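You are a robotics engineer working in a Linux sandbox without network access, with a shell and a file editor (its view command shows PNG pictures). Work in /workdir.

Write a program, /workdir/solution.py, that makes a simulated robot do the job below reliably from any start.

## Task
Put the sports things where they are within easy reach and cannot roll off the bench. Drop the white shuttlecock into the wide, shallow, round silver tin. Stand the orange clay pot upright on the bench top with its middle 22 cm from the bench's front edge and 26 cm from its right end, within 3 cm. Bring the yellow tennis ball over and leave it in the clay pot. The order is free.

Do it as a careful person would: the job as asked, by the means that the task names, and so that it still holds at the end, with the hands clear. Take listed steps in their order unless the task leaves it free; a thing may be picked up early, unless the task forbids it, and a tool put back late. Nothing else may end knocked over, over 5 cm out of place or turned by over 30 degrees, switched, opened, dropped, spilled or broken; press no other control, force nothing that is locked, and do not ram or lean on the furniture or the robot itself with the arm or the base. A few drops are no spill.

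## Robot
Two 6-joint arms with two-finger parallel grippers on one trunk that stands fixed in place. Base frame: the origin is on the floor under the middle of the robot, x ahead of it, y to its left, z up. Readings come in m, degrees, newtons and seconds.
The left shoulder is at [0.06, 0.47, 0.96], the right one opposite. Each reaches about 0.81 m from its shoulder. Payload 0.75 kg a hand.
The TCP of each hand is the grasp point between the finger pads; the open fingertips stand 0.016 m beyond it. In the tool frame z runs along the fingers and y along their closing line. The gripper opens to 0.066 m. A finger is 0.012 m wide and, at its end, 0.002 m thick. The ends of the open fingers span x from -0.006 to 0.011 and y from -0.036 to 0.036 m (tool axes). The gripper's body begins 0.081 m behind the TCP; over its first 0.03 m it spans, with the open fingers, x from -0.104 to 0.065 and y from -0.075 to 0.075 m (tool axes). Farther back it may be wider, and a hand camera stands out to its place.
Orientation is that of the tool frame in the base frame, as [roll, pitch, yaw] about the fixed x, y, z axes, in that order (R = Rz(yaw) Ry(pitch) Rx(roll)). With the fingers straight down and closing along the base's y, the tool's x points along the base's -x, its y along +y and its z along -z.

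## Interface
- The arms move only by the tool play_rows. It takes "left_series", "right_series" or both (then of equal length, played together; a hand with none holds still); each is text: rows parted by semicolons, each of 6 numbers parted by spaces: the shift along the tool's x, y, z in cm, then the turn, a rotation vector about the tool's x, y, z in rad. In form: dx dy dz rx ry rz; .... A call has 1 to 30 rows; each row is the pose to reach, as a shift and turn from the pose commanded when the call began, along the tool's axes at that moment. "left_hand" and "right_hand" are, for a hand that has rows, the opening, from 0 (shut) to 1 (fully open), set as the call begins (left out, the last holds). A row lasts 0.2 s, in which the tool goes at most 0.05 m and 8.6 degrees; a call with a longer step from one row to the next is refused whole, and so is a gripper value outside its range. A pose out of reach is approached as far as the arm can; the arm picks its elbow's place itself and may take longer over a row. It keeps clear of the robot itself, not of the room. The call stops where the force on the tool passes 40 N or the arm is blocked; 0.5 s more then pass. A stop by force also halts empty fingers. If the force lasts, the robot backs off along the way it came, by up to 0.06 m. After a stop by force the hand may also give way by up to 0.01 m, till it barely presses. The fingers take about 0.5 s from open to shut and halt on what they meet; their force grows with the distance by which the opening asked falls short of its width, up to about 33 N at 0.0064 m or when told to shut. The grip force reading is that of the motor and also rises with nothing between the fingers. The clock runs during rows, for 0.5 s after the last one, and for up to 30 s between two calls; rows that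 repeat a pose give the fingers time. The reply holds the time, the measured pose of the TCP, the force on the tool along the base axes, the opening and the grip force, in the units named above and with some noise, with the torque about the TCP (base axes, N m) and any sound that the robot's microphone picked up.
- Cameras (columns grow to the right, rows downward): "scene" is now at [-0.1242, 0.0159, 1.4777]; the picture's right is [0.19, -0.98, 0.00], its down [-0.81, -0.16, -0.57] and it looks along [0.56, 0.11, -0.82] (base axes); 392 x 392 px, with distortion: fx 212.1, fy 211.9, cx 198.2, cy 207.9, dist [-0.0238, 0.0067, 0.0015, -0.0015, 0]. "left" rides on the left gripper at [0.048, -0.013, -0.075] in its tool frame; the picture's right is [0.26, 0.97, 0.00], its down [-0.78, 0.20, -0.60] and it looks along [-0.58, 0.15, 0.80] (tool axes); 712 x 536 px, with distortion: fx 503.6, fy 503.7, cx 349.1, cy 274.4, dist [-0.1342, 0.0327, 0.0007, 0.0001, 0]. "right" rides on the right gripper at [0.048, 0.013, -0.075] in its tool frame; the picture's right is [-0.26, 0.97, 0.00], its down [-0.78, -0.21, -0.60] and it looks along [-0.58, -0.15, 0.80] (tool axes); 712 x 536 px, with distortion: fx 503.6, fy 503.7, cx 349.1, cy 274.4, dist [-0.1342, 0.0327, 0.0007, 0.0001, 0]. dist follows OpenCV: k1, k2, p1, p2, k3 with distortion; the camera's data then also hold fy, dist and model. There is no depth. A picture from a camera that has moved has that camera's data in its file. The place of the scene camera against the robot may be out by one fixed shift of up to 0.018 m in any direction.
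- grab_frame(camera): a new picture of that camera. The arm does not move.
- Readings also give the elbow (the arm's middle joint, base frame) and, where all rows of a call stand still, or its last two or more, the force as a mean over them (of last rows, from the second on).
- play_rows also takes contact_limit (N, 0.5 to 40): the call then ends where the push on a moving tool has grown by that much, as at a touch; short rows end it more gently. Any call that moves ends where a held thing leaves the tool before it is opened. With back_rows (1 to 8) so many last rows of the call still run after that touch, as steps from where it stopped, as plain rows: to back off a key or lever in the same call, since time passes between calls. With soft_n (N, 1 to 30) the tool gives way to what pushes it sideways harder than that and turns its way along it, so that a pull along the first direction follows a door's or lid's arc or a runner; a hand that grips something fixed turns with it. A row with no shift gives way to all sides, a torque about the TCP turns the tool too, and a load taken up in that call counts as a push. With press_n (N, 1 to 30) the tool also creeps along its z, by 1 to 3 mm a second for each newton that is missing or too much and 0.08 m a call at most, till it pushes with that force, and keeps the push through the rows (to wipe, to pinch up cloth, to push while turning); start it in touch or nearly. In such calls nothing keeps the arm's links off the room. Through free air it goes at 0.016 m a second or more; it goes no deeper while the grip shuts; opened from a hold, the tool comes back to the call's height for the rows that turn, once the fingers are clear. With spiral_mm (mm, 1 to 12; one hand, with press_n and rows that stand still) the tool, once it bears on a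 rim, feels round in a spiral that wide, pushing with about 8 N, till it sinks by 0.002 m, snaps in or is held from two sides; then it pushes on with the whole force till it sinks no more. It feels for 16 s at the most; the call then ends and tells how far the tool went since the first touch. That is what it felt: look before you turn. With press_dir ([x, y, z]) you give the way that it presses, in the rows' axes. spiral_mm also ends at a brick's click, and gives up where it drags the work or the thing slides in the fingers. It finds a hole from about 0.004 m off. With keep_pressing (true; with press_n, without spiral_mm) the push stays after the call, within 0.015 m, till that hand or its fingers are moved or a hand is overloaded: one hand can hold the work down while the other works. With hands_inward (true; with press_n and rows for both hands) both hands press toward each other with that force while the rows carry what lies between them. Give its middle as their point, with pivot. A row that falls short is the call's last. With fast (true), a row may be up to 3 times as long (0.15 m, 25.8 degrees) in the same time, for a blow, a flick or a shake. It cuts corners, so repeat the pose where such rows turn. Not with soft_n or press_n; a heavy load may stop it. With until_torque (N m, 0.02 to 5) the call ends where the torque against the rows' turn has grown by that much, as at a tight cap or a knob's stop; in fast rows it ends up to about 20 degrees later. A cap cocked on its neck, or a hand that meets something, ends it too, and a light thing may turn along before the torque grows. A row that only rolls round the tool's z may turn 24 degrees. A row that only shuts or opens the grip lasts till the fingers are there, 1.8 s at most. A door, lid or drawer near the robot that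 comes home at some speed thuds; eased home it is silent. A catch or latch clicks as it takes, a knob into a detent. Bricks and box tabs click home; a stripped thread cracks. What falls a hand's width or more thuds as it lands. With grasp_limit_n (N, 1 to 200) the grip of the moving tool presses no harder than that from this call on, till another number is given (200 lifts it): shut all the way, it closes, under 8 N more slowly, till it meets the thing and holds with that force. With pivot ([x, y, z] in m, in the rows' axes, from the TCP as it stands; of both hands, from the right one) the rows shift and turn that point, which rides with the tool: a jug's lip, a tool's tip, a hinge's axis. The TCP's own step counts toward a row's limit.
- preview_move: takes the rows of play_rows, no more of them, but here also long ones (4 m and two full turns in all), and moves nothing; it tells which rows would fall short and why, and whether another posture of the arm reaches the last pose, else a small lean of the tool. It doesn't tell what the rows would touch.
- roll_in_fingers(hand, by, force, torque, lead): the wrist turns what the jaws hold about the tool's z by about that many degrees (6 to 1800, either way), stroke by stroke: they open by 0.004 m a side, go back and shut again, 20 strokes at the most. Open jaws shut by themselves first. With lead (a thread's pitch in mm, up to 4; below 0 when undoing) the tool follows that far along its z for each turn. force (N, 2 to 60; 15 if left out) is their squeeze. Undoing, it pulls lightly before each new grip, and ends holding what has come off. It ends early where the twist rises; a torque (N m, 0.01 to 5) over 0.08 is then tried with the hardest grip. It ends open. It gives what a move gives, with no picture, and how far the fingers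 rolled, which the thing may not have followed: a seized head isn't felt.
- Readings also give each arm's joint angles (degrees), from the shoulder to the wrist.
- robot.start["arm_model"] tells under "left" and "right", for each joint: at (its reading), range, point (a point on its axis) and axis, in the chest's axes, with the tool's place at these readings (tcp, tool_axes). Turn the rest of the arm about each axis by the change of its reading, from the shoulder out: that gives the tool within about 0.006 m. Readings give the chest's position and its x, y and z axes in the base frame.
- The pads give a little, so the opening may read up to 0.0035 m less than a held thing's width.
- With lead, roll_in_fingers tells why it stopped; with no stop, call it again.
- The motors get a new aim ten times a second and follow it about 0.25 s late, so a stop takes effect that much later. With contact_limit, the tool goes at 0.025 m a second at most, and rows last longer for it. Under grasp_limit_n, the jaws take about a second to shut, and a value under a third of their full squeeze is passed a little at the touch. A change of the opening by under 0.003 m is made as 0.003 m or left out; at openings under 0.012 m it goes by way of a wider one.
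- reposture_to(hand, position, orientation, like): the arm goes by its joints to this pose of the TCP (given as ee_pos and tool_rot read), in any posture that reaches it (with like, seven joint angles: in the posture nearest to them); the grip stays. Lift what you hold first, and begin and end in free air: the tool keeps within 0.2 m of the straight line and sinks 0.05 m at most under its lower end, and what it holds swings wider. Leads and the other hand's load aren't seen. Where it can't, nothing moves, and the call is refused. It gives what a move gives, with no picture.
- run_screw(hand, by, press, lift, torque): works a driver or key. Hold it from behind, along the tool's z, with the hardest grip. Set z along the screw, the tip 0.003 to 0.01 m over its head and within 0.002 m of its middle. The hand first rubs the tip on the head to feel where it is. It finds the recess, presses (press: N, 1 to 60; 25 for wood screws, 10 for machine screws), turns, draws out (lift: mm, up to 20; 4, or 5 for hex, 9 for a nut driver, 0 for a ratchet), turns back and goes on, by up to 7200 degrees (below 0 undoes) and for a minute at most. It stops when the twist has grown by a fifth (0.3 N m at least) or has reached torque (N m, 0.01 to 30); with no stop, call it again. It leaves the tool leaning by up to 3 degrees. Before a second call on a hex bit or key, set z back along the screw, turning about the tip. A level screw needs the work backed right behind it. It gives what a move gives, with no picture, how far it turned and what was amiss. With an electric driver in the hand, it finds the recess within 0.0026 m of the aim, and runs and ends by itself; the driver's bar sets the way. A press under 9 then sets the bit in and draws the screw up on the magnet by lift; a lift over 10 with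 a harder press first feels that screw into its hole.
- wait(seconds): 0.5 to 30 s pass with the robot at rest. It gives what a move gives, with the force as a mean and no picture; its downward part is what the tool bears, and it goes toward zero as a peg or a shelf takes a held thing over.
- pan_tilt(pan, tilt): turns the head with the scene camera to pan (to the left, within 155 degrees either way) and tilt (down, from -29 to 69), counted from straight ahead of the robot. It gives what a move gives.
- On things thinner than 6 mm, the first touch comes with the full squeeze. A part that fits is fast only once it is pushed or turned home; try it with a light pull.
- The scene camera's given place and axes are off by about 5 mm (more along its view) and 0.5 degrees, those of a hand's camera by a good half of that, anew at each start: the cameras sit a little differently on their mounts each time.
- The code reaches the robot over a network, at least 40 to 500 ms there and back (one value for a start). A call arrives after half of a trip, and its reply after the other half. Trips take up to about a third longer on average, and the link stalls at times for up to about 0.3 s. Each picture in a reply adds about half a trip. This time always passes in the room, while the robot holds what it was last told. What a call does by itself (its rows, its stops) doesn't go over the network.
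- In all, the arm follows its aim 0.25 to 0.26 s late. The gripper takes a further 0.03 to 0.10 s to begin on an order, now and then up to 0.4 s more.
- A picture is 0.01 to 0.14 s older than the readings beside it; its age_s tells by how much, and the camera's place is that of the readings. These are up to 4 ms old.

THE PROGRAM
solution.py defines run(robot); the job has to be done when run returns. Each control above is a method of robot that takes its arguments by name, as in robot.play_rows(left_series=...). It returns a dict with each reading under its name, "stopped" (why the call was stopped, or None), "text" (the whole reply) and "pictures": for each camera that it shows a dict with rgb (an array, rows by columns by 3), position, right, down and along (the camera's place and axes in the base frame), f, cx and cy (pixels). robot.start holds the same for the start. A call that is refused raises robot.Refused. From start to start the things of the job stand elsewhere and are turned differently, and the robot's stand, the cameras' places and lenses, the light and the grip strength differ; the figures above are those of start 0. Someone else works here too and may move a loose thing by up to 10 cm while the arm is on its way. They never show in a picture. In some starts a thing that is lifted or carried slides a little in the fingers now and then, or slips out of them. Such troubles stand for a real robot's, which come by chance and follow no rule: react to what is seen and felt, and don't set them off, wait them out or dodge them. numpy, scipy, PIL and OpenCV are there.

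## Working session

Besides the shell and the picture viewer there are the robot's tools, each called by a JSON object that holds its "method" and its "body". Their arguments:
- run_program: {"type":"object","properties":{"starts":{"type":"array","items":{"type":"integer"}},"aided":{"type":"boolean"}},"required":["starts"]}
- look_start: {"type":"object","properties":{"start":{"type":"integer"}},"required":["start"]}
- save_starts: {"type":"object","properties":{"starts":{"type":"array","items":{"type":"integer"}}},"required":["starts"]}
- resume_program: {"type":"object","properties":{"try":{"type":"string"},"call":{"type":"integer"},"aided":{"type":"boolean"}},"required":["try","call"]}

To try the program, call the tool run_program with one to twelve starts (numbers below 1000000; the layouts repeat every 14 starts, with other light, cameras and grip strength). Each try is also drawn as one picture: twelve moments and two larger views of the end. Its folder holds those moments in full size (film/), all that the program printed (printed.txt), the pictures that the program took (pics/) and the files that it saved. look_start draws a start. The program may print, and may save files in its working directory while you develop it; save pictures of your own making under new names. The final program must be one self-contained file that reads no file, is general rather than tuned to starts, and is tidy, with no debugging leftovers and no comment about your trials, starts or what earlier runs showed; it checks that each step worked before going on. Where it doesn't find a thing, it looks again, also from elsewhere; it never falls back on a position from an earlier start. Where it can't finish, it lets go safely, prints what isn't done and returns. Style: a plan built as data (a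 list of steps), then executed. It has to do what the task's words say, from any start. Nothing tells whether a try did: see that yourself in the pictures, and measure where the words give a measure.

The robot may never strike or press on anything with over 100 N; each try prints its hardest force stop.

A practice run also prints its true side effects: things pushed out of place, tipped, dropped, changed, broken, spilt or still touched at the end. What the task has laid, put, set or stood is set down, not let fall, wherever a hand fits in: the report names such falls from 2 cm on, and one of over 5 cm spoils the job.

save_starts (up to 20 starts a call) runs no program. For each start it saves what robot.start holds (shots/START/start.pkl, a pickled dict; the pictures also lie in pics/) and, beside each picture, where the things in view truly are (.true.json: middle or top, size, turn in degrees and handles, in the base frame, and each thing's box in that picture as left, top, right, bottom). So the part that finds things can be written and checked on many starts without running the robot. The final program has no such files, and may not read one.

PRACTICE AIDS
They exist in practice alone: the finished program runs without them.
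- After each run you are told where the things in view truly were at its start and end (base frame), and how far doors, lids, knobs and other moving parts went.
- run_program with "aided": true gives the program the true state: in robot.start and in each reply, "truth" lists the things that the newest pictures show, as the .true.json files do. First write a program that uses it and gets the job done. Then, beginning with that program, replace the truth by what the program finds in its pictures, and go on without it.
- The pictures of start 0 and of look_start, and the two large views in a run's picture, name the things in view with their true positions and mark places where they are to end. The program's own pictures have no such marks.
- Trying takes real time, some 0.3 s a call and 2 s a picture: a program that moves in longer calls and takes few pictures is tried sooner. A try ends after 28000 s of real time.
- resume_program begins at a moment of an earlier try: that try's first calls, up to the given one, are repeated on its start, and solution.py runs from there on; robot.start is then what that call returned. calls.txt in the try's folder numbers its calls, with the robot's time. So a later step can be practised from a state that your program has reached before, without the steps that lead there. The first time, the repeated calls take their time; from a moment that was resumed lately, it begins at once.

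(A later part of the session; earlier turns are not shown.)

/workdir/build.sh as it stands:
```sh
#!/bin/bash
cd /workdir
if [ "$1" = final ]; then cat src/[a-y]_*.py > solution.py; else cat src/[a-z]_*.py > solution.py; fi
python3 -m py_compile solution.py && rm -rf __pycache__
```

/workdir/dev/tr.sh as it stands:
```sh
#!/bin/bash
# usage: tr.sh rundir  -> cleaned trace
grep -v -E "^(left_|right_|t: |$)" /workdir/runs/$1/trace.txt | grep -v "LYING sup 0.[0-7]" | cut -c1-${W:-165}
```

```bash
cd /workdir; dev/tr.sh 016_start3005 | cut -c1-150 | head -75; echo ...; dev/tr.sh 016_start3005 | cut -c1-150 | tail -50
```

```text
> survey
  #1 t4 l n19 d [ 58.5 465.2  -3.5] p [ 214.9  550.7 1146.2] F [-7.9, -5.7, -9.4] w 0.0659 0.1 s424 
  #2 t8 r n13 d [  54.6 -304.9   -5.4] p [ 222.6 -401.1 1149.6] F [8.9, 4.7, 9.4] w 0.0659 0.1 s427 
  PIC 0 scene
    search tin's mouth [585.8 162.4] 0.72
    fit tin's mouth   sup 0.80 view 1.00 at [587.1 165.8 890. ] chg [1.2 3.4 0. ] lean [0. 0.] err [32.1  0.8  0. ]
    search clay pot [ 661.8 -229.6] 0.66
    fit clay pot   sup 1.00 view 1.00 at [ 655.9 -228.1  907.5] chg [-5.9  1.5  0. ] lean [0. 0.] err [ 40.9 -13.1   0.5]
    search jug [589.8  -1.6] 0.58
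    fit jug   sup 1.00 view 1.00 at [582.5  -1.  925. ] chg [-7.4  0.6  0. ] lean [0. 0.] err [42.5 -4.   0. ]
    inside white 0.02
    search shuttlecock [445.8 214.4] 0.77
    fit shuttlecock   sup 1.00 view 1.00 at [443.9 213.8 902. ] chg [-1.9 -0.6  0. ] lean [0. 0.] err [26.9  2.8  0. ]
    inside yellow 0.00
    search tennis ball [425.8 102.4] 0.75
    fit tennis ball   sup 1.00 view 1.00 at [423.7 101.9 893. ] chg [-2.2 -0.5  0. ] lean [0. 0.] err [28.7 -0.1  0. ]
    mark [ 432.1 -106.3] bias [0. 0. 0.]
> attempt shuttlecock into the tin
> pick_up
> approach
  #4 t14 l n11 d [ -57.6 -221.3  117.6] p [ 275.7  330.4 1038.4] F [-2.6, 0.0, 8.2] w 0.0659 0.1 s279 
  PIC 1 left
    search shuttlecock [415.9 205.8] 0.69
    fit shuttlecock   sup 0.06 view 1.00 at [427.4 232.5 902.7] chg [-16.5  18.8   0.7] lean [-0.8  1.1] err [10.4 21.5  0.7]
    fit shuttlecock   sup 0.93 view 1.00 at [409.8 218.3 903.2] chg [-6.1 12.6  1.2] lean [-2.8  0.8] err [-7.2  7.3  1.2]
  #5 t18 l n3 d [ 26.2 -11.5 -13.4] p [ 248.2  336.1 1029.1] F [10.7, -4.7, 5.0] w 0.0659 0.1 s263 
  PIC 2 left
    search shuttlecock [405.8 218.3] 0.68
    fit shuttlecock   sup 0.93 view 1.00 at [408.6 219.  902. ] chg [-1.2  0.7 -1.2] lean [0. 0.] err [-8.4  8.   0. ]
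    fit shuttlecock   sup 0.93 view 1.00 at [408.5 219.4 902. ] chg [ 2.7  1.  -1.2] lean [-0.1  0. ] err [-8.5  8.4 -0. ]
    choice left tilt 35 yaw -36 0
  #6 t22 l n15 d [-111.1   -1.1  144. ] p [381.9 235.9 971. ] F [-12.4, 6.5, -1.8] w 0.0659 0.1 s335 
  #7 t23 l n2 d [-5.1  1.9  2.4] p [388.  233.3 972.8] F [-11.4, 7.2, -0.8] w 0.0659 0.0 s339 
  PIC 3 left
    fit shuttlecock   sup 1.00 view 0.54 at [417.1 216.7 901.6] chg [ 8.6 -2.3 -0.4] lean [-0.2 -0.8] err [ 0.1  5.7 -0.4]
    fit shuttlecock   sup 0.94 view 0.55 at [418.6 215.6 901. ] chg [10.1 -3.4 -1. ] lean [ 0.  -0.6] err [ 1.6  4.6 -1. ]
  #8 t27 l n12 d [-5.2  3.4 50.4] p [416.9 217.4 934.8] F [-12.1, 7.0, 0.4] w 0.0659 0.0 s351 
  #9 t30 l n6 d [0. 0. 0.] p [419.1 217.6 936. ] F [-6.8, 6.2, 2.5] w 0.0296 13.0 s352 
  #10 t32 l n8 d [-16.1   0.3 -22.9] p [417.5 218.  948.4] F [0.3, -0.2, -10.9] w 0.0296 12.6 s362 
      TRUTH shuttlecock [0.416, 0.214, 0.915] tilt 2
  #11 t35 l n5 d [ -9.9   0.7 -12.2] p [419.8 217.3 965.4] F [-0.5, 0.7, -0.4] w 0.0041 0.1 s366 stopped in row 5 (left hand): the held thing left the
      TRUTH shuttlecock [0.422, 0.223, 0.902] tilt 0
PRINT Setback: the shuttlecock slipped out of the fingers
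> let_go tilt 35
  #12 t37 l n6 d [0. 0. 0.] p [420.1 217.1 965.6] F [2.5, -1.7, 0.6] w 0.0659 0.0 s365 
  #13 t40 l n10 d [-12.2   0.2 -38.1] p [408.6 225.2 990.7] F [0.1, -0.4, -11.2] w 0.0659 0.1 s372 
  #14 t41 l n4 d [-8.8  0.1 -9.8] p [ 409.7  224.  1002.8] F [0.2, -0.2, -10.3] w 0.0659 0.0 s375 
  #15 t43 l n6 d [ -2.    0.2 -61.5] p [ 381.7  242.7 1056.7] F [0.2, -1.5, -10.5] w 0.0659 0.1 s379 
  #16 t45 l n6 d [0. 0. 0.] p [ 382.1  242.7 1057.8] F [3.2, -2.2, -9.3] w 0.0659 0.0 s380 
> survey
  #17 t48 l n15 d [ 199.1  155.5 -255.7] p [ 214.2  551.2 1149.1] F [-6.2, -4.9, -12.8] w 0.0659 0.0 s425 
  PIC 4 scene
    search tin's mouth [585.8 162.4] 0.72
    fit tin's mouth   sup 0.80 view 1.00 at [586.6 165.7 890. ] chg [0.8 3.3 0. ] lean [0. 0.] err [31.6  0.7  0. ]
    search clay pot [ 661.8 -229.6] 0.65
    fit clay pot   sup 1.00 view 1.00 at [ 655.9 -228.2  907.5] chg [-5.9  1.4  0. ] lean [0. 0.] err [ 40.9 -13.2   0.5]
    search jug [589.8  -1.6] 0.57
    fit jug   sup 1.00 view 1.00 at [581.9  -0.9 925. ] chg [-8.   0.7  0. ] lean [0. 0.] err [41.9 -3.9  0. ]
    inside white 0.02
    search shuttlecock [449.8 226.4] 0.76
    fit shuttlecock   sup 0.95 view 1.00 at [447.6 226.1 902. ] chg [-2.2 -0.3  0. ] lean [0. 0.] err [25.6  3.1  0. ]
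    inside yellow 0.00
    search tennis ball [425.8 102.4] 0.75
    fit tennis ball   sup 1.00 view 1.00 at [423.4 102.2 893. ] chg [-2.4 -0.2  0. ] lean [0. 0.] err [28.4  0.2  0. ]
    mark [ 432.1 -106.3] bias [-26.8   2.9  -0. ]
> attempt shuttlecock into the tin
> pick_up
> approach
  #18 t53 l n11 d [ -62.8 -225.2  124.5] p [ 283.7  325.6 1037.7] F [0.5, 2.2, 9.2] w 0.0659 0.1 s301 
  PIC 5 left
    search shuttlecock [412.9 229. ] 0.70
    fit shuttlecock   sup 0.96 view 1.00 at [413.2 231.4 902.2] chg [-7.7  2.4  0.2] lean [-0.3  0.3] err [-8.8  8.4  0.2]
    fit shuttlecock   sup 0.96 view 1.00 at [413.1 231.5 902.1] chg [0.2 2.5 0.1] lean [-0.3  0.2] err [-8.9  8.5  0.1]
    choice left tilt 30 yaw -34 0
  #19 t57 l n12 d [-87.4  -7.  124.1] p [390.7 246.9 966.8] F [-11.3, 7.6, -1.5] w 0.0659 0.2 s353 
...
    fit clay pot   sup 0.79 view 0.38 at [ 430.1 -104.4  907.5] chg [32.2 -6.8  0. ] lean [0. 0.] err [25.1 -5.4  0.5]
  #110 t246 r n7 d [-51.8 -64.6   0.5] p [ 407.7 -110.7 1039.9] F [-18.8, -19.1, -11.8] w 0.0607 20.8 s569 
      TRUTH tennis ball [0.407, -0.109, 1.029] tilt 41
  #111 t248 r n3 d [-3.3  1.  14.3] p [ 410.6 -107.7 1026.6] F [-19.3, -19.0, -11.2] w 0.0607 20.8 s570 
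      TRUTH tennis ball [0.41, -0.106, 1.016] tilt 43
  PIC 31 scene
    search clay pot [ 433.8 -105.6] 0.67
    fit clay pot   sup 0.98 view 0.75 at [ 429.5 -105.   907.5] chg [-4.3  0.6  0. ] lean [0. 0.] err [24.5 -6.   0.5]
  #112 t250 r n7 d [ 0.5  1.  25.9] p [ 411.2 -105.7  997. ] F [9.5, 9.0, 5.3] w 0.0607 20.5 s559 
      TRUTH tennis ball [0.41, -0.104, 0.986] tilt 43
  #113 t251 r n2 d [ 2.4  0.1 -3.7] p [ 410.9 -106.3  996. ] F [12.5, 11.4, 4.2] w 0.0607 20.3 s559 
  PIC 32 right
    fit tennis ball held  sup 1.00 view 0.73 at [ 410.2 -107.9  982.7] chg [-0.6 -0.4 -0.8] lean [-0.2 -0.4] err [ 0.2 -3.9 -2.3]
    fit clay pot   sup 0.00 view 0.27 at [ 408.  -109.3  904.8] chg [0. 0. 0.] lean [0. 0.] err [  3.  -10.3  -2.2]
    fit clay pot   sup 0.97 view 0.25 at [ 406.6 -102.5  906.2] chg [-1.4  6.8  1.4] lean [ 0.2 -0.1] err [ 1.6 -3.5 -0.8]
  #114 t253 r n4 d [-2.6  6.   8.1] p [ 408.  -102.5  992.5] F [5.5, 4.6, 3.9] w 0.0607 20.8 s558 
      TRUTH tennis ball [0.407, -0.101, 0.981] tilt 43
  #115 t254 r n3 d [-1.8  1.2  4.6] p [ 407.3 -100.   986. ] F [-2.8, -4.3, -3.5] w 0.0607 21.1 s555 
      TRUTH tennis ball [0.406, -0.098, 0.975] tilt 42
  PIC 33 right
    fit tennis ball held  sup 0.99 view 0.73 at [ 406.6 -101.5  973.1] chg [-0.1 -0.1  0.4] lean [0.3 0.5] err [ 0.6 -3.5 -1.9]
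    fit clay pot   sup 0.97 view 0.28 at [ 406.8 -103.   906.4] chg [ 0.2 -0.5  0.2] lean [0.5 0.4] err [ 1.8 -4.  -0.6]
    fit clay pot   sup 0.92 view 0.28 at [ 406.8 -102.7  906.7] chg [ 0.2 -0.2  0.5] lean [0.2 0.5] err [ 1.8 -3.7 -0.3]
  #116 t256 r n4 d [-0.2 -1.5 12. ] p [408.6 -99.8 979.6] F [6.2, 6.6, 6.2] w 0.0607 20.7 s552 
      TRUTH tennis ball [0.408, -0.098, 0.968] tilt 42
  #117 t257 r n4 d [ 0.9 -0.6 12. ] p [408.  -99.6 970.6] F [-4.8, -4.8, 0.5] w 0.0607 20.5 s549 
      TRUTH tennis ball [0.407, -0.097, 0.959] tilt 42
  #118 t259 r n4 d [ 0.6 -1.3 12. ] p [ 408.1 -101.   959.2] F [2.6, 5.1, 7.0] w 0.0607 20.9 s544 
      TRUTH tennis ball [0.407, -0.099, 0.948] tilt 42
  #119 t260 r n4 d [-0.4 -0.2 12. ] p [ 409.6 -101.8  947.7] F [3.1, 3.8, 5.9] w 0.0607 20.6 s542 
      TRUTH tennis ball [0.409, -0.099, 0.937] tilt 43
> let_go tilt 0
  #120 t263 r n6 d [0. 0. 0.] p [ 409.4 -101.7  947.6] F [1.0, 1.0, 0.7] w 0.0659 0.1 s542 
      TRUTH tennis ball [0.405, -0.101, 0.898] tilt 35
  #121 t266 r n10 d [  0.1   0.  -40. ] p [ 408.1 -102.5  975.9] F [-9.4, -10.7, -7.9] w 0.0659 0.0 s554 
  #122 t268 r n7 d [ -0.1  -0.5 -71.7] p [ 408.8 -101.6 1056.2] F [-20.5, -21.0, -13.8] w 0.0659 0.0 s586 
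  #123 t269 r n6 d [0. 0. 0.] p [ 409.  -101.5 1056.4] F [-18.4, -18.5, -12.6] w 0.0659 0.0 s586 
> survey
  #124 t273 r n15 d [345.3 -70.6 -96.7] p [ 222.1 -398.3 1146.6] F [10.4, 5.2, 8.3] w 0.0659 0.1 s425 
  PIC 34 scene
    search tin's mouth [585.8 166.4] 0.60
    fit tin's mouth   sup 0.80 view 1.00 at [587.5 165.8 890. ] chg [ 1.6 -0.6  0. ] lean [0. 0.] err [32.5  0.8  0. ]
    search clay pot [ 429.8 -105.6] 0.41
    fit clay pot   sup 1.00 view 1.00 at [ 434.  -106.7  907.5] chg [ 4.1 -1.1  0. ] lean [0. 0.] err [29.  -7.7  0.5]
    search jug [589.8  -1.6] 0.58
    fit jug   sup 1.00 view 1.00 at [581.3  -0.8 925. ] chg [-8.5  0.8  0. ] lean [0. 0.] err [41.3 -3.8  0. ]
    inside white 0.35
    inside yellow 0.13
    mark [ 432.1 -106.3] bias [-22.   -4.8  -0. ]
PRINT All done.
```

```bash
cd /workdir; ./build.sh final; wc -l solution.py; awk 'length>120{print FILENAME": "FNR": "length}' solution.py; python3 -m pyflakes solution.py 2>&1 | head; grep -n -i -E "truth|debug|start [0-9]|open\(|pickle" solution.py; rm -rf src_v5; cp -r src src_v5; md5sum solution.py
```

```text
1069 solution.py
python3.13: No module named pyflakes
ea1e98b2251e0eb422ff6e2987468042  solution.py
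```

{"method": "run_program", "body": {"starts": [4004,4005,4006,4007,4008,4009,4010,4011,4012,4013,4014,4015]}}

```text
start 4004: the program ran to its end; ended at 192 s after 106 calls; force stops 0; side effects: none; picture: runs/017_start4004/film.png
truly, at the start (base frame, m): shuttlecock middle [0.287, 0.352, 0.902], turned -88.0 degrees; chain bath tin middle [0.461, 0.232, 0.89], turned -81.0 degrees; clay pot middle [0.567, -0.125, 0.907], turned -60.0 degrees; parts bench top top [0.43, 0.4, 0.86], turned -90.0 degrees; tennis ball middle [0.374, 0.1, 0.893], turned 85.0 degrees; oil measuring jug middle [0.54, 0.062, 0.925], turned -90.0 degrees; shop rag middle [0.47, 0.401, 0.861], its own corners [[0.339, 0.435, 0.861], [0.34, 0.433, 0.863], [0.575, 0.48, 0.863], [0.575, 0.482, 0.861]], 52% lying open; wax tin middle [0.29, 0.54, 0.873], turned -90.0 degrees; angles drawer middle [0.416, 0.03, 0.723], slid to 0.0 (shut 0.0, open 0.408)
truly, at the end (base frame, m): shuttlecock middle [0.47, 0.23, 0.906], turned -95.0 degrees; chain bath tin middle [0.461, 0.232, 0.89], turned -81.0 degrees; clay pot middle [0.397, -0.043, 0.907], turned -46.0 degrees; parts bench top top [0.43, 0.4, 0.86], turned -90.0 degrees; tennis ball middle [0.397, -0.044, 0.898], turned 66.0 degrees; wax tin middle [0.29, 0.54, 0.873], turned -90.0 degrees; wax pad middle [0.288, 0.675, 0.874]; drill press chuck guard middle [0.395, -0.757, 1.208], turned to 0.0 degrees (shut 0.0, open 100.0); shop rag middle [0.47, 0.401, 0.861], its own corners [[0.339, 0.435, 0.861], [0.34, 0.433, 0.863], [0.575, 0.48, 0.863], [0.575, 0.482, 0.861]], 52% lying open; drill press chuck middle [0.46, -0.75, 1.135], turned to 0.0 degrees (shut 0.0, open 360.0)
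truly, parts that move: angles drawer slides from 0 (shut) to 408 (open) mm: 0 at the start, 0 to 0 on the way, 0 at the end; knobs drawer slides from 0 (shut) to 408 (open) mm: 0 at the start, 0 to 0 on the way, 0 at the end; M12 x 16 drawer slides from 0 (shut) to 115 (open) mm: 0 at the start, 0 to 0 on the way, 0 at the end; M10 x 16 drawer slides from 0 (shut) to 115 (open) mm: 0 at the start, 0 to 0 on the way, 0 at the end; 32 mm bearing drawer slides from 0 (shut) to 115 (open) mm: 0 at the start, 0 to 0 on the way, 0 at the end; M12 x 20 drawer slides from 0 (shut) to 115 (open) mm: 0 at the start, 0 to 0 on the way, 0 at the end; M10 x 20 drawer slides from 0 (shut) to 115 (open) mm: 0 at the start, 0 to 0 on the way, 0 at the end; M12 x 25 drawer slides from 0 (shut) to 115 (open) mm: 0 at the start, 0 to 0 on the way, 0 at the end
All done.

start 4005: the program ran to its end; ended at 182 s after 108 calls; force stops 0; side effects: none; picture: runs/017_start4005/film.png
truly, at the start (base frame, m): shuttlecock middle [0.303, 0.165, 0.902], turned -111.0 degrees; chain bath tin middle [0.523, 0.162, 0.89], turned 124.0 degrees; clay pot middle [0.56, -0.148, 0.907], turned 0.0 degrees; parts bench top top [0.43, 0.35, 0.86], turned -90.0 degrees; tennis ball middle [0.303, -0.002, 0.893], turned -6.0 degrees; oil measuring jug middle [0.523, -0.02, 0.925], turned -90.0 degrees; shop rag middle [0.47, 0.351, 0.861], its own corners [[0.339, 0.385, 0.861], [0.34, 0.383, 0.863], [0.575, 0.43, 0.863], [0.575, 0.432, 0.861]], 52% lying open
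truly, at the end (base frame, m): shuttlecock middle [0.529, 0.159, 0.906], turned -95.0 degrees; chain bath tin middle [0.523, 0.162, 0.89], turned 124.0 degrees; clay pot middle [0.411, -0.086, 0.907], turned 2.0 degrees; parts bench top top [0.43, 0.35, 0.86], turned -90.0 degrees; tennis ball middle [0.412, -0.085, 0.898], turned 42.0 degrees; empty soda can middle [0.31, 0.7, 0.921], turned -90.0 degrees; wax tin middle [0.29, 0.49, 0.873], turned -90.0 degrees; wax pad middle [0.288, 0.625, 0.874]; shop rag middle [0.47, 0.351, 0.861], its own corners [[0.339, 0.385, 0.861], [0.34, 0.383, 0.863], [0.575, 0.43, 0.863], [0.575, 0.432, 0.861]], 52% lying open
truly, parts that move: angles drawer slides from 0 (shut) to 408 (open) mm: 0 at the start, 0 to 0 on the way, 0 at the end; M12 x 16 drawer slides from 0 (shut) to 115 (open) mm: 0 at the start, 0 to 0 on the way, 0 at the end; M12 x 20 drawer slides from 0 (shut) to 115 (open) mm: 0 at the start, 0 to 0 on the way, 0 at the end; M10 x 16 drawer slides from 0 (shut) to 115 (open) mm: 0 at the start, 0 to 0 on the way, 0 at the end; M10 x 20 drawer slides from 0 (shut) to 115 (open) mm: 0 at the start, 0 to 0 on the way, 0 at the end; M12 x 25 drawer slides from 0 (shut) to 115 (open) mm: 0 at the start, 0 to 0 on the way, 0 at the end; M10 x 25 drawer slides from 0 (shut) to 115 (open) mm: 0 at the start, 0 to 0 on the way, 0 at the end; M8 x 20 drawer slides from 0 (shut) to 115 (open) mm: 0 at the start, 0 to 0 on the way, 0 at the end
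Setback: the clay pot is not where the hand came to take it
All done.

start 4006: the program ran to its end; ended at 200 s after 117 calls; force stops 0; side effects: none; picture: runs/017_start4006/film.png
truly, at the start (base frame, m): shuttlecock middle [0.421, 0.158, 0.902], turned -71.0 degrees; chain bath tin middle [0.549, 0.13, 0.89], turned 88.0 degrees; clay pot middle [0.553, -0.257, 0.907], turned 172.0 degrees; parts bench top top [0.43, 0.3, 0.86], turned -90.0 degrees; tennis ball middle [0.341, 0.056, 0.893], turned -94.0 degrees; wax tin middle [0.29, 0.44, 0.873], turned -90.0 degrees; empty soda can middle [0.31, 0.65, 0.921], turned -90.0 degrees; wax pad middle [0.288, 0.575, 0.874]; shop rag middle [0.47, 0.301, 0.861], its own corners [[0.339, 0.335, 0.861], [0.34, 0.333, 0.863], [0.575, 0.38, 0.863], [0.575, 0.382, 0.861]], 52% lying open; steel mending plate middle [0.6, 0.5, 0.863], turned -90.0 degrees; parts scale tare button middle [0.444, 0.725, 0.879], slid to -0.0 (shut 0.0, open 0.002); oil measuring jug middle [0.54, -0.049, 0.925], turned -90.0 degrees; M12 washer drawer middle [0.77, 0.497, 1.151], slid to 0.0 (shut 0.0, open 0.115); 26 mm bearing drawer middle [0.77, 0.497, 1.083], slid to 0.0 (shut 0.0, open 0.115); M14 washer drawer middle [0.77, 0.403, 1.151], slid to 0.0 (shut 0.0, open 0.115); 28 mm bearing drawer middle [0.77, 0.403, 1.083], slid to 0.0 (shut 0.0, open 0.115)
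truly, at the end (base frame, m): shuttlecock middle [0.553, 0.128, 0.906], turned -80.0 degrees; chain bath tin middle [0.549, 0.13, 0.89], turned 88.0 degrees; clay pot middle [0.414, -0.144, 0.907], turned -167.0 degrees; parts bench top top [0.43, 0.3, 0.86], turned -90.0 degrees; tennis ball middle [0.415, -0.144, 0.898], turned -117.0 degrees; empty soda can middle [0.31, 0.65, 0.921], turned -90.0 degrees; wax pad middle [0.288, 0.575, 0.874]; wax tin middle [0.29, 0.44, 0.873], turned -90.0 degrees; empty soda can middle [0.31, 0.75, 0.921], turned -90.0 degrees
truly, parts that move: parts scale tare button slides from 0 (shut) to 2 (open) mm: -0 at the start, -0 to -0 on the way, -0 at the end; M12 washer drawer slides from 0 (shut) to 115 (open) mm: 0 at the start, 0 to 0 on the way, 0 at the end; 26 mm bearing drawer slides from 0 (shut) to 115 (open) mm: 0 at the start, 0 to 0 on the way, 0 at the end; M14 washer drawer slides from 0 (shut) to 115 (open) mm: 0 at the start, 0 to 0 on the way, 0 at the end; 28 mm bearing drawer slides from 0 (shut) to 115 (open) mm: 0 at the start, 0 to 0 on the way, 0 at the end; angles drawer slides from 0 (shut) to 408 (open) mm: 0 at the start, 0 to 0 on the way, 0 at the end; knobs drawer slides from 0 (shut) to 408 (open) mm: 0 at the start, 0 to 0 on the way, 0 at the end; M12 x 16 drawer slides from 0 (shut) to 115 (open) mm: 0 at the start, 0 to 0 on the way, 0 at the end
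Setback: the shuttlecock slipped out of the fingers
All done.

start 4007: the program ran to its end; ended at 196 s after 114 calls; force stops 0; side effects: none; picture: runs/017_start4007/film.png
truly, at the start (base frame, m): shuttlecock middle [0.317, 0.15, 0.902], turned 18.0 degrees; chain bath tin middle [0.537, 0.112, 0.89], turned -119.0 degrees; clay pot middle [0.491, -0.316, 0.907], turned -93.0 degrees; parts bench top top [0.43, 0.3, 0.86], turned -90.0 degrees; tennis ball middle [0.374, 0.007, 0.893], turned 20.0 degrees; wax tin middle [0.29, 0.44, 0.873], turned -90.0 degrees; empty soda can middle [0.31, 0.65, 0.921], turned -90.0 degrees; wax pad middle [0.288, 0.575, 0.874]; shop rag middle [0.47, 0.301, 0.861], its own corners [[0.339, 0.335, 0.861], [0.34, 0.333, 0.863], [0.575, 0.38, 0.863], [0.575, 0.382, 0.861]], 52% lying open; steel mending plate middle [0.6, 0.5, 0.863], turned -90.0 degrees; empty soda can middle [0.31, 0.75, 0.921], turned -90.0 degrees; parts scale tare button middle [0.444, 0.725, 0.879], slid to -0.0 (shut 0.0, open 0.002); M12 washer drawer middle [0.77, 0.498, 1.151], slid to 0.0 (shut 0.0, open 0.115); 26 mm bearing drawer middle [0.77, 0.498, 1.083], slid to 0.0 (shut 0.0, open 0.115); oil measuring jug middle [0.54, -0.042, 0.925], turned -90.0 degrees; M14 washer drawer middle [0.77, 0.404, 1.151], slid to 0.0 (shut 0.0, open 0.115)
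truly, at the end (base frame, m): shuttlecock middle [0.542, 0.113, 0.906], turned 30.0 degrees; chain bath tin middle [0.537, 0.112, 0.89], turned -119.0 degrees; clay pot middle [0.413, -0.136, 0.907], turned -72.0 degrees; parts bench top top [0.43, 0.3, 0.86], turned -90.0 degrees; tennis ball middle [0.412, -0.136, 0.898], turned -12.0 degrees; empty soda can middle [0.31, 0.65, 0.921], turned -90.0 degrees; wax pad middle [0.288, 0.575, 0.874]; wax tin middle [0.29, 0.44, 0.873], turned -90.0 degrees; empty soda can middle [0.31, 0.75, 0.921], turned -90.0 degrees
truly, parts that move: parts scale tare button slides from 0 (shut) to 2 (open) mm: -0 at the start, -0 to -0 on the way, -0 at the end; M12 washer drawer slides from 0 (shut) to 115 (open) mm: 0 at the start, 0 to 0 on the way, 0 at the end; 26 mm bearing drawer slides from 0 (shut) to 115 (open) mm: 0 at the start, 0 to 0 on the way, 0 at the end; M14 washer drawer slides from 0 (shut) to 115 (open) mm: 0 at the start, 0 to 0 on the way, 0 at the end; angles drawer slides from 0 (shut) to 408 (open) mm: 0 at the start, 0 to 0 on the way, 0 at the end; M12 x 16 drawer slides from 0 (shut) to 115 (open) mm: 0 at the start, 0 to 0 on the way, 0 at the end; M12 x 20 drawer slides from 0 (shut) to 115 (open) mm: 0 at the start, 0 to 0 on the way, 0 at the end; M10 x 16 drawer slides from 0 (shut) to 115 (open) mm: 0 at the start, 0 to 0 on the way, 0 at the end
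Setback: the clay pot is not where the hand came to take it
All done.

start 4008: the program ran to its end; ended at 190 s after 98 calls; force stops 0; side effects: none; picture: runs/017_start4008/film.png
truly, at the start (base frame, m): shuttlecock middle [0.377, 0.187, 0.902], turned 56.0 degrees; chain bath tin middle [0.519, 0.241, 0.89], turned 175.0 degrees; clay pot middle [0.533, -0.141, 0.907], turned -77.0 degrees; parts bench top top [0.43, 0.4, 0.86], turned -90.0 degrees; tennis ball middle [0.348, 0.079, 0.893], turned 89.0 degrees; oil measuring jug middle [0.57, 0.03, 0.925], turned -90.0 degrees; shop rag middle [0.47, 0.401, 0.861], its own corners [[0.339, 0.435, 0.861], [0.34, 0.433, 0.863], [0.575, 0.48, 0.863], [0.575, 0.482, 0.861]], 52% lying open
truly, at the end (base frame, m): shuttlecock middle [0.525, 0.24, 0.906], turned 71.0 degrees; chain bath tin middle [0.519, 0.241, 0.89], turned 175.0 degrees; clay pot middle [0.406, -0.043, 0.907], turned -55.0 degrees; parts bench top top [0.43, 0.4, 0.86], turned -90.0 degrees; tennis ball middle [0.408, -0.042, 0.898], turned 110.0 degrees; wax tin middle [0.29, 0.54, 0.873], turned -90.0 degrees; wax pad middle [0.288, 0.675, 0.874]; empty soda can middle [0.31, 0.75, 0.921], turned -90.0 degrees; empty soda can middle [0.31, 0.85, 0.921], turned -90.0 degrees; drill press chuck guard middle [0.395, -0.757, 1.208], turned to 0.0 degrees (shut 0.0, open 100.0); shop rag middle [0.47, 0.401, 0.861], its own corners [[0.339, 0.435, 0.861], [0.34, 0.433, 0.863], [0.575, 0.48, 0.863], [0.575, 0.482, 0.861]], 52% lying open; drill press chuck middle [0.46, -0.75, 1.135], turned to 0.0 degrees (shut 0.0, open 360.0)
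truly, parts that move: drill press chuck guard turns from 0 (shut) to 100 (open) degrees: 0 at the start, 0 to 0 on the way, 0 at the end; drill press chuck turns from 0 (shut) to 360 (open) degrees: 0 at the start, 0 to 0 on the way, 0 at the end; drill press quill slides from 0 (shut) to 80 (open) mm: -0 at the start, -0 to -0 on the way, -0 at the end; angles drawer slides from 0 (shut) to 408 (open) mm: 0 at the start, 0 to 0 on the way, 0 at the end; M12 x 20 drawer slides from 0 (shut) to 115 (open) mm: 0 at the start, 0 to 0 on the way, 0 at the end; M12 x 16 drawer slides from 0 (shut) to 115 (open) mm: 0 at the start, 0 to 0 on the way, 0 at the end; M12 x 25 drawer slides from 0 (shut) to 115 (open) mm: 0 at the start, 0 to 0 on the way, 0 at the end; M10 x 20 drawer slides from 0 (shut) to 115 (open) mm: 0 at the start, 0 to 0 on the way, 0 at the end
All done.

start 4009: the program ran to its end; ended at 185 s after 110 calls; force stops 0; side effects: none; picture: runs/017_start4009/film.png
truly, at the start (base frame, m): shuttlecock middle [0.385, 0.114, 0.902], turned 49.0 degrees; chain bath tin middle [0.52, 0.127, 0.89], turned -90.0 degrees; clay pot middle [0.599, -0.262, 0.907], turned -78.0 degrees; parts bench top top [0.43, 0.3, 0.86], turned -90.0 degrees; tennis ball middle [0.39, 0.002, 0.893], turned -24.0 degrees; wax tin middle [0.29, 0.44, 0.873], turned -90.0 degrees; empty soda can middle [0.31, 0.65, 0.921], turned -90.0 degrees; wax pad middle [0.288, 0.575, 0.874]; shop rag middle [0.47, 0.301, 0.861], its own corners [[0.339, 0.335, 0.861], [0.34, 0.333, 0.863], [0.575, 0.38, 0.863], [0.575, 0.382, 0.861]], 52% lying open; steel mending plate middle [0.6, 0.5, 0.863], turned -90.0 degrees; oil measuring jug middle [0.54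, -0.033, 0.925], turned -90.0 degrees; parts scale tare button middle [0.444, 0.725, 0.879], slid to -0.0 (shut 0.0, open 0.002); M12 washer drawer middle [0.77, 0.497, 1.151], slid to 0.0 (shut 0.0, open 0.115); 26 mm bearing drawer middle [0.77, 0.497, 1.083], slid to 0.0 (shut 0.0, open 0.115); M14 washer drawer middle [0.77, 0.403, 1.151], slid to 0.0 (shut 0.0, open 0.115); 28 mm bearing drawer middle [0.77, 0.403, 1.083], slid to 0.0 (shut 0.0, open 0.115)
truly, at the end (base frame, m): shuttlecock middle [0.524, 0.129, 0.906], turned 61.0 degrees; chain bath tin middle [0.52, 0.127, 0.89], turned -90.0 degrees; clay pot middle [0.402, -0.141, 0.907], turned -72.0 degrees; parts bench top top [0.43, 0.3, 0.86], turned -90.0 degrees; tennis ball middle [0.401, -0.141, 0.898], turned -41.0 degrees; empty soda can middle [0.31, 0.65, 0.921], turned -90.0 degrees; wax pad middle [0.288, 0.575, 0.874]; wax tin middle [0.29, 0.44, 0.873], turned -90.0 degrees; empty soda can middle [0.31, 0.75, 0.921], turned -90.0 degrees
truly, parts that move: parts scale tare button slides from 0 (shut) to 2 (open) mm: -0 at the start, -0 to -0 on the way, -0 at the end; M12 washer drawer slides from 0 (shut) to 115 (open) mm: 0 at the start, 0 to 0 on the way, 0 at the end; 26 mm bearing drawer slides from 0 (shut) to 115 (open) mm: 0 at the start, 0 to 0 on the way, 0 at the end; M14 washer drawer slides from 0 (shut) to 115 (open) mm: 0 at the start, 0 to 0 on the way, 0 at the end; 28 mm bearing drawer slides from 0 (shut) to 115 (open) mm: 0 at the start, 0 to 0 on the way, 0 at the end; angles drawer slides from 0 (shut) to 408 (open) mm: 0 at the start, 0 to 0 on the way, 0 at the end; M12 x 16 drawer slides from 0 (shut) to 115 (open) mm: 0 at the start, 0 to 0 on the way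, 0 at the end; M12 x 20 drawer slides from 0 (shut) to 115 (open) mm: 0 at the start, 0 to 0 on the way, 0 at the end
Setback: the clay pot is not where the hand came to take it
All done.

start 4010: the program ran to its end; ended at 210 s after 107 calls; force stops 0; side effects: none; picture: runs/017_start4010/film.png
truly, at the start (base frame, m): shuttlecock middle [0.32, 0.081, 0.902], turned 114.0 degrees; chain bath tin middle [0.547, 0.177, 0.89], turned -179.0 degrees; clay pot middle [0.459, -0.175, 0.907], turned -126.0 degrees; parts bench top top [0.43, 0.35, 0.86], turned -90.0 degrees; tennis ball middle [0.44, 0.029, 0.893], turned -85.0 degrees; oil measuring jug middle [0.54, 0.016, 0.925], turned -90.0 degrees; shop rag middle [0.47, 0.351, 0.861], its own corners [[0.339, 0.385, 0.861], [0.34, 0.383, 0.863], [0.575, 0.43, 0.863], [0.575, 0.432, 0.861]], 52% lying open
truly, at the end (base frame, m): shuttlecock middle [0.551, 0.181, 0.906], turned 145.0 degrees; chain bath tin middle [0.547, 0.177, 0.89], turned -179.0 degrees; clay pot middle [0.41, -0.089, 0.907], turned -121.0 degrees; parts bench top top [0.43, 0.35, 0.86], turned -90.0 degrees; tennis ball middle [0.409, -0.091, 0.898], turned -30.0 degrees; empty soda can middle [0.31, 0.7, 0.921], turned -90.0 degrees; wax pad middle [0.288, 0.625, 0.874]; wax tin middle [0.29, 0.49, 0.873], turned -90.0 degrees; shop rag middle [0.47, 0.351, 0.861], its own corners [[0.339, 0.385, 0.861], [0.34, 0.383, 0.863], [0.575, 0.43, 0.863], [0.575, 0.432, 0.861]], 52% lying open
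truly, parts that move: angles drawer slides from 0 (shut) to 408 (open) mm: 0 at the start, 0 to 0 on the way, 0 at the end; M12 x 20 drawer slides from 0 (shut) to 115 (open) mm: 0 at the start, 0 to 0 on the way, 0 at the end; M12 x 25 drawer slides from 0 (shut) to 115 (open) mm: 0 at the start, 0 to 0 on the way, 0 at the end; M10 x 20 drawer slides from 0 (shut) to 115 (open) mm: 0 at the start, 0 to 0 on the way, 0 at the end; M12 x 16 drawer slides from 0 (shut) to 115 (open) mm: 0 at the start, 0 to 0 on the way, 0 at the end; M10 x 25 drawer slides from 0 (shut) to 115 (open) mm: 0 at the start, 0 to 0 on the way, 0 at the end; M10 x 16 drawer slides from 0 (shut) to 115 (open) mm: 0 at the start, 0 to 0 on the way, 0 at the end; M8 x 20 drawer slides from 0 (shut) to 115 (open) mm: 0 at the start, 0 to 0 on the way, 0 at the end
All done.

start 4011: the program ran to its end; ended at 187 s after 102 calls; force stops 0; side effects: none; picture: runs/017_start4011/film.png
truly, at the start (base frame, m): shuttlecock middle [0.34, 0.142, 0.902], turned -101.0 degrees; chain bath tin middle [0.505, 0.12, 0.89], turned 29.0 degrees; clay pot middle [0.519, -0.211, 0.907], turned -81.0 degrees; parts bench top top [0.43, 0.3, 0.86], turned -90.0 degrees; tennis ball middle [0.355, -0.022, 0.893], turned -1.0 degrees; oil measuring jug middle [0.54, -0.049, 0.925], turned -90.0 degrees; shop rag middle [0.47, 0.301, 0.861], its own corners [[0.339, 0.335, 0.861], [0.34, 0.333, 0.863], [0.575, 0.38, 0.863], [0.575, 0.382, 0.861]], 52% lying open; wax tin middle [0.29, 0.44, 0.873], turned -90.0 degrees
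truly, at the end (base frame, m): shuttlecock middle [0.513, 0.124, 0.906], turned -95.0 degrees; chain bath tin middle [0.505, 0.12, 0.89], turned 29.0 degrees; clay pot middle [0.407, -0.145, 0.907], turned -68.0 degrees; parts bench top top [0.43, 0.3, 0.86], turned -90.0 degrees; tennis ball middle [0.408, -0.145, 0.898], turned -32.0 degrees; empty soda can middle [0.31, 0.65, 0.921], turned -90.0 degrees; wax pad middle [0.288, 0.575, 0.874]; wax tin middle [0.29, 0.44, 0.873], turned -90.0 degrees; empty soda can middle [0.31, 0.75, 0.921], turned -90.0 degrees
truly, parts that move: knobs drawer slides from 0 (shut) to 408 (open) mm: 0 at the start, 0 to 0 on the way, 0 at the end; angles drawer slides from 0 (shut) to 408 (open) mm: 0 at the start, 0 to 0 on the way, 0 at the end; M12 x 16 drawer slides from 0 (shut) to 115 (open) mm: 0 at the start, 0 to 0 on the way, 0 at the end; M12 x 20 drawer slides from 0 (shut) to 115 (open) mm: 0 at the start, 0 to 0 on the way, 0 at the end; M10 x 16 drawer slides from 0 (shut) to 115 (open) mm: 0 at the start, 0 to 0 on the way, 0 at the end; M10 x 20 drawer slides from 0 (shut) to 115 (open) mm: 0 at the start, 0 to 0 on the way, 0 at the end; M12 x 25 drawer slides from 0 (shut) to 115 (open) mm: 0 at the start, 0 to 0 on the way, 0 at the end; 32 mm bearing drawer slides from 0 (shut) to 115 (open) mm: 0 at the start, 0 to 0 on the way, 0 at the end
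All done.

start 4012: the program ran to its end; ended at 184 s after 111 calls; force stops 0; side effects: none; picture: runs/017_start4012/film.png
truly, at the start (base frame, m): shuttlecock middle [0.26, 0.186, 0.902], turned 55.0 degrees; chain bath tin middle [0.543, 0.17, 0.89], turned 96.0 degrees; clay pot middle [0.46, -0.238, 0.907], turned 91.0 degrees; parts bench top top [0.43, 0.35, 0.86], turned -90.0 degrees; tennis ball middle [0.411, 0.147, 0.893], turned 85.0 degrees; oil measuring jug middle [0.519, -0.02, 0.925], turned -90.0 degrees; shop rag middle [0.47, 0.351, 0.861], its own corners [[0.339, 0.385, 0.861], [0.34, 0.383, 0.863], [0.575, 0.43, 0.863], [0.575, 0.432, 0.861]], 52% lying open
truly, at the end (base frame, m): shuttlecock middle [0.544, 0.167, 0.906], turned 81.0 degrees; chain bath tin middle [0.543, 0.17, 0.89], turned 96.0 degrees; clay pot middle [0.416, -0.083, 0.907], turned 97.0 degrees; parts bench top top [0.43, 0.35, 0.86], turned -90.0 degrees; tennis ball middle [0.417, -0.083, 0.898], turned 67.0 degrees; empty soda can middle [0.31, 0.7, 0.921], turned -90.0 degrees; wax pad middle [0.288, 0.625, 0.874]; wax tin middle [0.29, 0.49, 0.873], turned -90.0 degrees; empty soda can middle [0.31, 0.8, 0.921], turned -90.0 degrees; shop rag middle [0.47, 0.351, 0.861], its own corners [[0.339, 0.385, 0.861], [0.34, 0.383, 0.863], [0.575, 0.43, 0.863], [0.575, 0.432, 0.861]], 52% lying open
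truly, parts that move: angles drawer slides from 0 (shut) to 408 (open) mm: 0 at the start, 0 to 0 on the way, 0 at the end; M12 x 16 drawer slides from 0 (shut) to 115 (open) mm: 0 at the start, 0 to 0 on the way, 0 at the end; M12 x 20 drawer slides from 0 (shut) to 115 (open) mm: 0 at the start, 0 to 0 on the way, 0 at the end; M10 x 16 drawer slides from 0 (shut) to 115 (open) mm: 0 at the start, 0 to 0 on the way, 0 at the end; M10 x 20 drawer slides from 0 (shut) to 115 (open) mm: 0 at the start, 0 to 0 on the way, 0 at the end; 32 mm bearing drawer slides from 0 (shut) to 115 (open) mm: 0 at the start, 0 to 0 on the way, 0 at the end; M12 x 25 drawer slides from 0 (shut) to 115 (open) mm: 0 at the start, 0 to 0 on the way, 0 at the end; M8 x 16 drawer slides from 0 (shut) to 115 (open) mm: 0 at the start, 0 to 0 on the way, 0 at the end
All done.

start 4013: the program ran to its end; ended at 267 s after 157 calls; force stops 1, the hardest at 40 N; side effects: none; picture: runs/017_start4013/film.png
truly, at the start (base frame, m): shuttlecock middle [0.417, 0.211, 0.902], turned 47.0 degrees; chain bath tin middle [0.555, 0.165, 0.89], turned -3.0 degrees; clay pot middle [0.615, -0.215, 0.907], turned -49.0 degrees; parts bench top top [0.43, 0.35, 0.86], turned -90.0 degrees; tennis ball middle [0.395, 0.102, 0.893], turned 1.0 degrees; oil measuring jug middle [0.54, 0.003, 0.925], turned -90.0 degrees; shop rag middle [0.47, 0.351, 0.861], its own corners [[0.339, 0.385, 0.861], [0.34, 0.383, 0.863], [0.575, 0.43, 0.863], [0.575, 0.432, 0.861]], 52% lying open; angles drawer middle [0.416, -0.02, 0.723], slid to 0.0 (shut 0.0, open 0.408)
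truly, at the end (base frame, m): shuttlecock middle [0.562, 0.169, 0.906], turned 47.0 degrees; chain bath tin middle [0.555, 0.165, 0.89], turned -3.0 degrees; clay pot middle [0.408, -0.102, 0.907], turned -47.0 degrees; parts bench top top [0.43, 0.35, 0.86], turned -90.0 degrees; tennis ball middle [0.407, -0.101, 0.898], turned -19.0 degrees; empty soda can middle [0.31, 0.7, 0.921], turned -90.0 degrees; wax pad middle [0.288, 0.625, 0.874]; wax tin middle [0.29, 0.49, 0.873], turned -90.0 degrees; empty soda can middle [0.31, 0.8, 0.921], turned -90.0 degrees; shop rag middle [0.47, 0.351, 0.861], its own corners [[0.339, 0.385, 0.861], [0.34, 0.383, 0.863], [0.575, 0.43, 0.863], [0.575, 0.432, 0.861]], 52% lying open
truly, parts that move: angles drawer slides from 0 (shut) to 408 (open) mm: 0 at the start, 0 to 0 on the way, 0 at the end; knobs drawer slides from 0 (shut) to 408 (open) mm: 0 at the start, 0 to 0 on the way, 0 at the end; M12 x 16 drawer slides from 0 (shut) to 115 (open) mm: 0 at the start, 0 to 0 on the way, 0 at the end; M12 x 20 drawer slides from 0 (shut) to 115 (open) mm: 0 at the start, 0 to 0 on the way, 0 at the end; 32 mm bearing drawer slides from 0 (shut) to 115 (open) mm: 0 at the start, 0 to 0 on the way, 0 at the end; M10 x 16 drawer slides from 0 (shut) to 115 (open) mm: 0 at the start, 0 to 0 on the way, 0 at the end; M10 x 20 drawer slides from 0 (shut) to 115 (open) mm: 0 at the start, 0 to 0 on the way, 0 at the end; M8 x 16 drawer slides from 0 (shut) to 115 (open) mm: 0 at the start, 0 to 0 on the way, 0 at the end
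Setback: the right hand was stopped: stopped in row 5 (right hand): the force on the tool passed its limit at 40 N (the readings are from after the stop); the commanded pose is now the measured one
All done.

start 4014: the program ran to its end; ended at 203 s after 116 calls; force stops 0; side effects: none; picture: runs/017_start4014/film.png
truly, at the start (base frame, m): shuttlecock middle [0.296, 0.258, 0.902], turned -150.0 degrees; chain bath tin middle [0.549, 0.19, 0.89], turned -90.0 degrees; clay pot middle [0.618, -0.191, 0.907], turned 166.0 degrees; parts bench top top [0.43, 0.4, 0.86], turned -90.0 degrees; tennis ball middle [0.358, 0.117, 0.893], turned 141.0 degrees; oil measuring jug middle [0.569, 0.03, 0.925], turned -90.0 degrees
truly, at the end (base frame, m): shuttlecock middle [0.561, 0.192, 0.906], turned -140.0 degrees; chain bath tin middle [0.549, 0.19, 0.89], turned -90.0 degrees; clay pot middle [0.399, -0.042, 0.907], turned -153.0 degrees; parts bench top top [0.43, 0.4, 0.86], turned -90.0 degrees; tennis ball middle [0.398, -0.043, 0.898], turned 156.0 degrees; wax tin middle [0.29, 0.54, 0.873], turned -90.0 degrees; wax pad middle [0.288, 0.675, 0.874]; shop rag middle [0.47, 0.401, 0.861], its own corners [[0.339, 0.435, 0.861], [0.34, 0.433, 0.863], [0.575, 0.48, 0.863], [0.575, 0.482, 0.861]], 52% lying open; drill press chuck middle [0.46, -0.75, 1.135], turned to 0.0 degrees (shut 0.0, open 360.0)
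truly, parts that move: angles drawer slides from 0 (shut) to 408 (open) mm: 0 at the start, 0 to 0 on the way, 0 at the end; M12 x 16 drawer slides from 0 (shut) to 115 (open) mm: 0 at the start, 0 to 0 on the way, 0 at the end; M12 x 20 drawer slides from 0 (shut) to 115 (open) mm: 0 at the start, 0 to 0 on the way, 0 at the end; M10 x 16 drawer slides from 0 (shut) to 115 (open) mm: 0 at the start, 0 to 0 on the way, 0 at the end; M10 x 20 drawer slides from 0 (shut) to 115 (open) mm: 0 at the start, 0 to 0 on the way, 0 at the end; 32 mm bearing drawer slides from 0 (shut) to 115 (open) mm: 0 at the start, 0 to 0 on the way, 0 at the end; M12 x 25 drawer slides from 0 (shut) to 115 (open) mm: 0 at the start, 0 to 0 on the way, 0 at the end; M10 x 25 drawer slides from 0 (shut) to 115 (open) mm: 0 at the start, 0 to 0 on the way, 0 at the end
All done.

start 4015: the program ran to its end; ended at 249 s after 138 calls; force stops 0; side effects: none; picture: runs/017_start4015/film.png
truly, at the start (base frame, m): shuttlecock middle [0.393, 0.105, 0.902], turned 148.0 degrees; chain bath tin middle [0.52, 0.116, 0.89], turned -90.0 degrees; clay pot middle [0.617, -0.253, 0.907], turned -50.0 degrees; parts bench top top [0.43, 0.3, 0.86], turned -90.0 degrees; tennis ball middle [0.422, -0.007, 0.893], turned -91.0 degrees; oil measuring jug middle [0.54, -0.044, 0.925], turned -90.0 degrees; shop rag middle [0.47, 0.301, 0.861], its own corners [[0.339, 0.335, 0.861], [0.34, 0.333, 0.863], [0.575, 0.38, 0.863], [0.575, 0.382, 0.861]], 52% lying open; angles drawer middle [0.416, -0.07, 0.723], slid to 0.0 (shut 0.0, open 0.408)
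truly, at the end (base frame, m): shuttlecock middle [0.527, 0.116, 0.906], turned 163.0 degrees; chain bath tin middle [0.52, 0.116, 0.89], turned -90.0 degrees; clay pot middle [0.409, -0.142, 0.907], turned -33.0 degrees; parts bench top top [0.43, 0.3, 0.86], turned -90.0 degrees; tennis ball middle [0.409, -0.142, 0.898], turned -40.0 degrees; empty soda can middle [0.31, 0.65, 0.921], turned -90.0 degrees; wax pad middle [0.288, 0.575, 0.874]; wax tin middle [0.29, 0.44, 0.873], turned -90.0 degrees; empty soda can middle [0.31, 0.75, 0.921], turned -90.0 degrees
truly, parts that move: angles drawer slides from 0 (shut) to 408 (open) mm: 0 at the start, 0 to 0 on the way, 0 at the end; M12 x 16 drawer slides from 0 (shut) to 115 (open) mm: 0 at the start, 0 to 0 on the way, 0 at the end; M12 x 20 drawer slides from 0 (shut) to 115 (open) mm: 0 at the start, 0 to 0 on the way, 0 at the end; M10 x 16 drawer slides from 0 (shut) to 115 (open) mm: 0 at the start, 0 to 0 on the way, 0 at the end; M10 x 20 drawer slides from 0 (shut) to 115 (open) mm: 0 at the start, 0 to 0 on the way, 0 at the end; M12 x 25 drawer slides from 0 (shut) to 115 (open) mm: 0 at the start, 0 to 0 on the way, 0 at the end; knobs drawer slides from 0 (shut) to 408 (open) mm: 0 at the start, 0 to 0 on the way, 0 at the end; 32 mm bearing drawer slides from 0 (shut) to 115 (open) mm: 0 at the start, 0 to 0 on the way, 0 at the end
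Setback: the shuttlecock is not where the hand came to take it
Setback: the clay pot slipped out of the fingers
All done.
```

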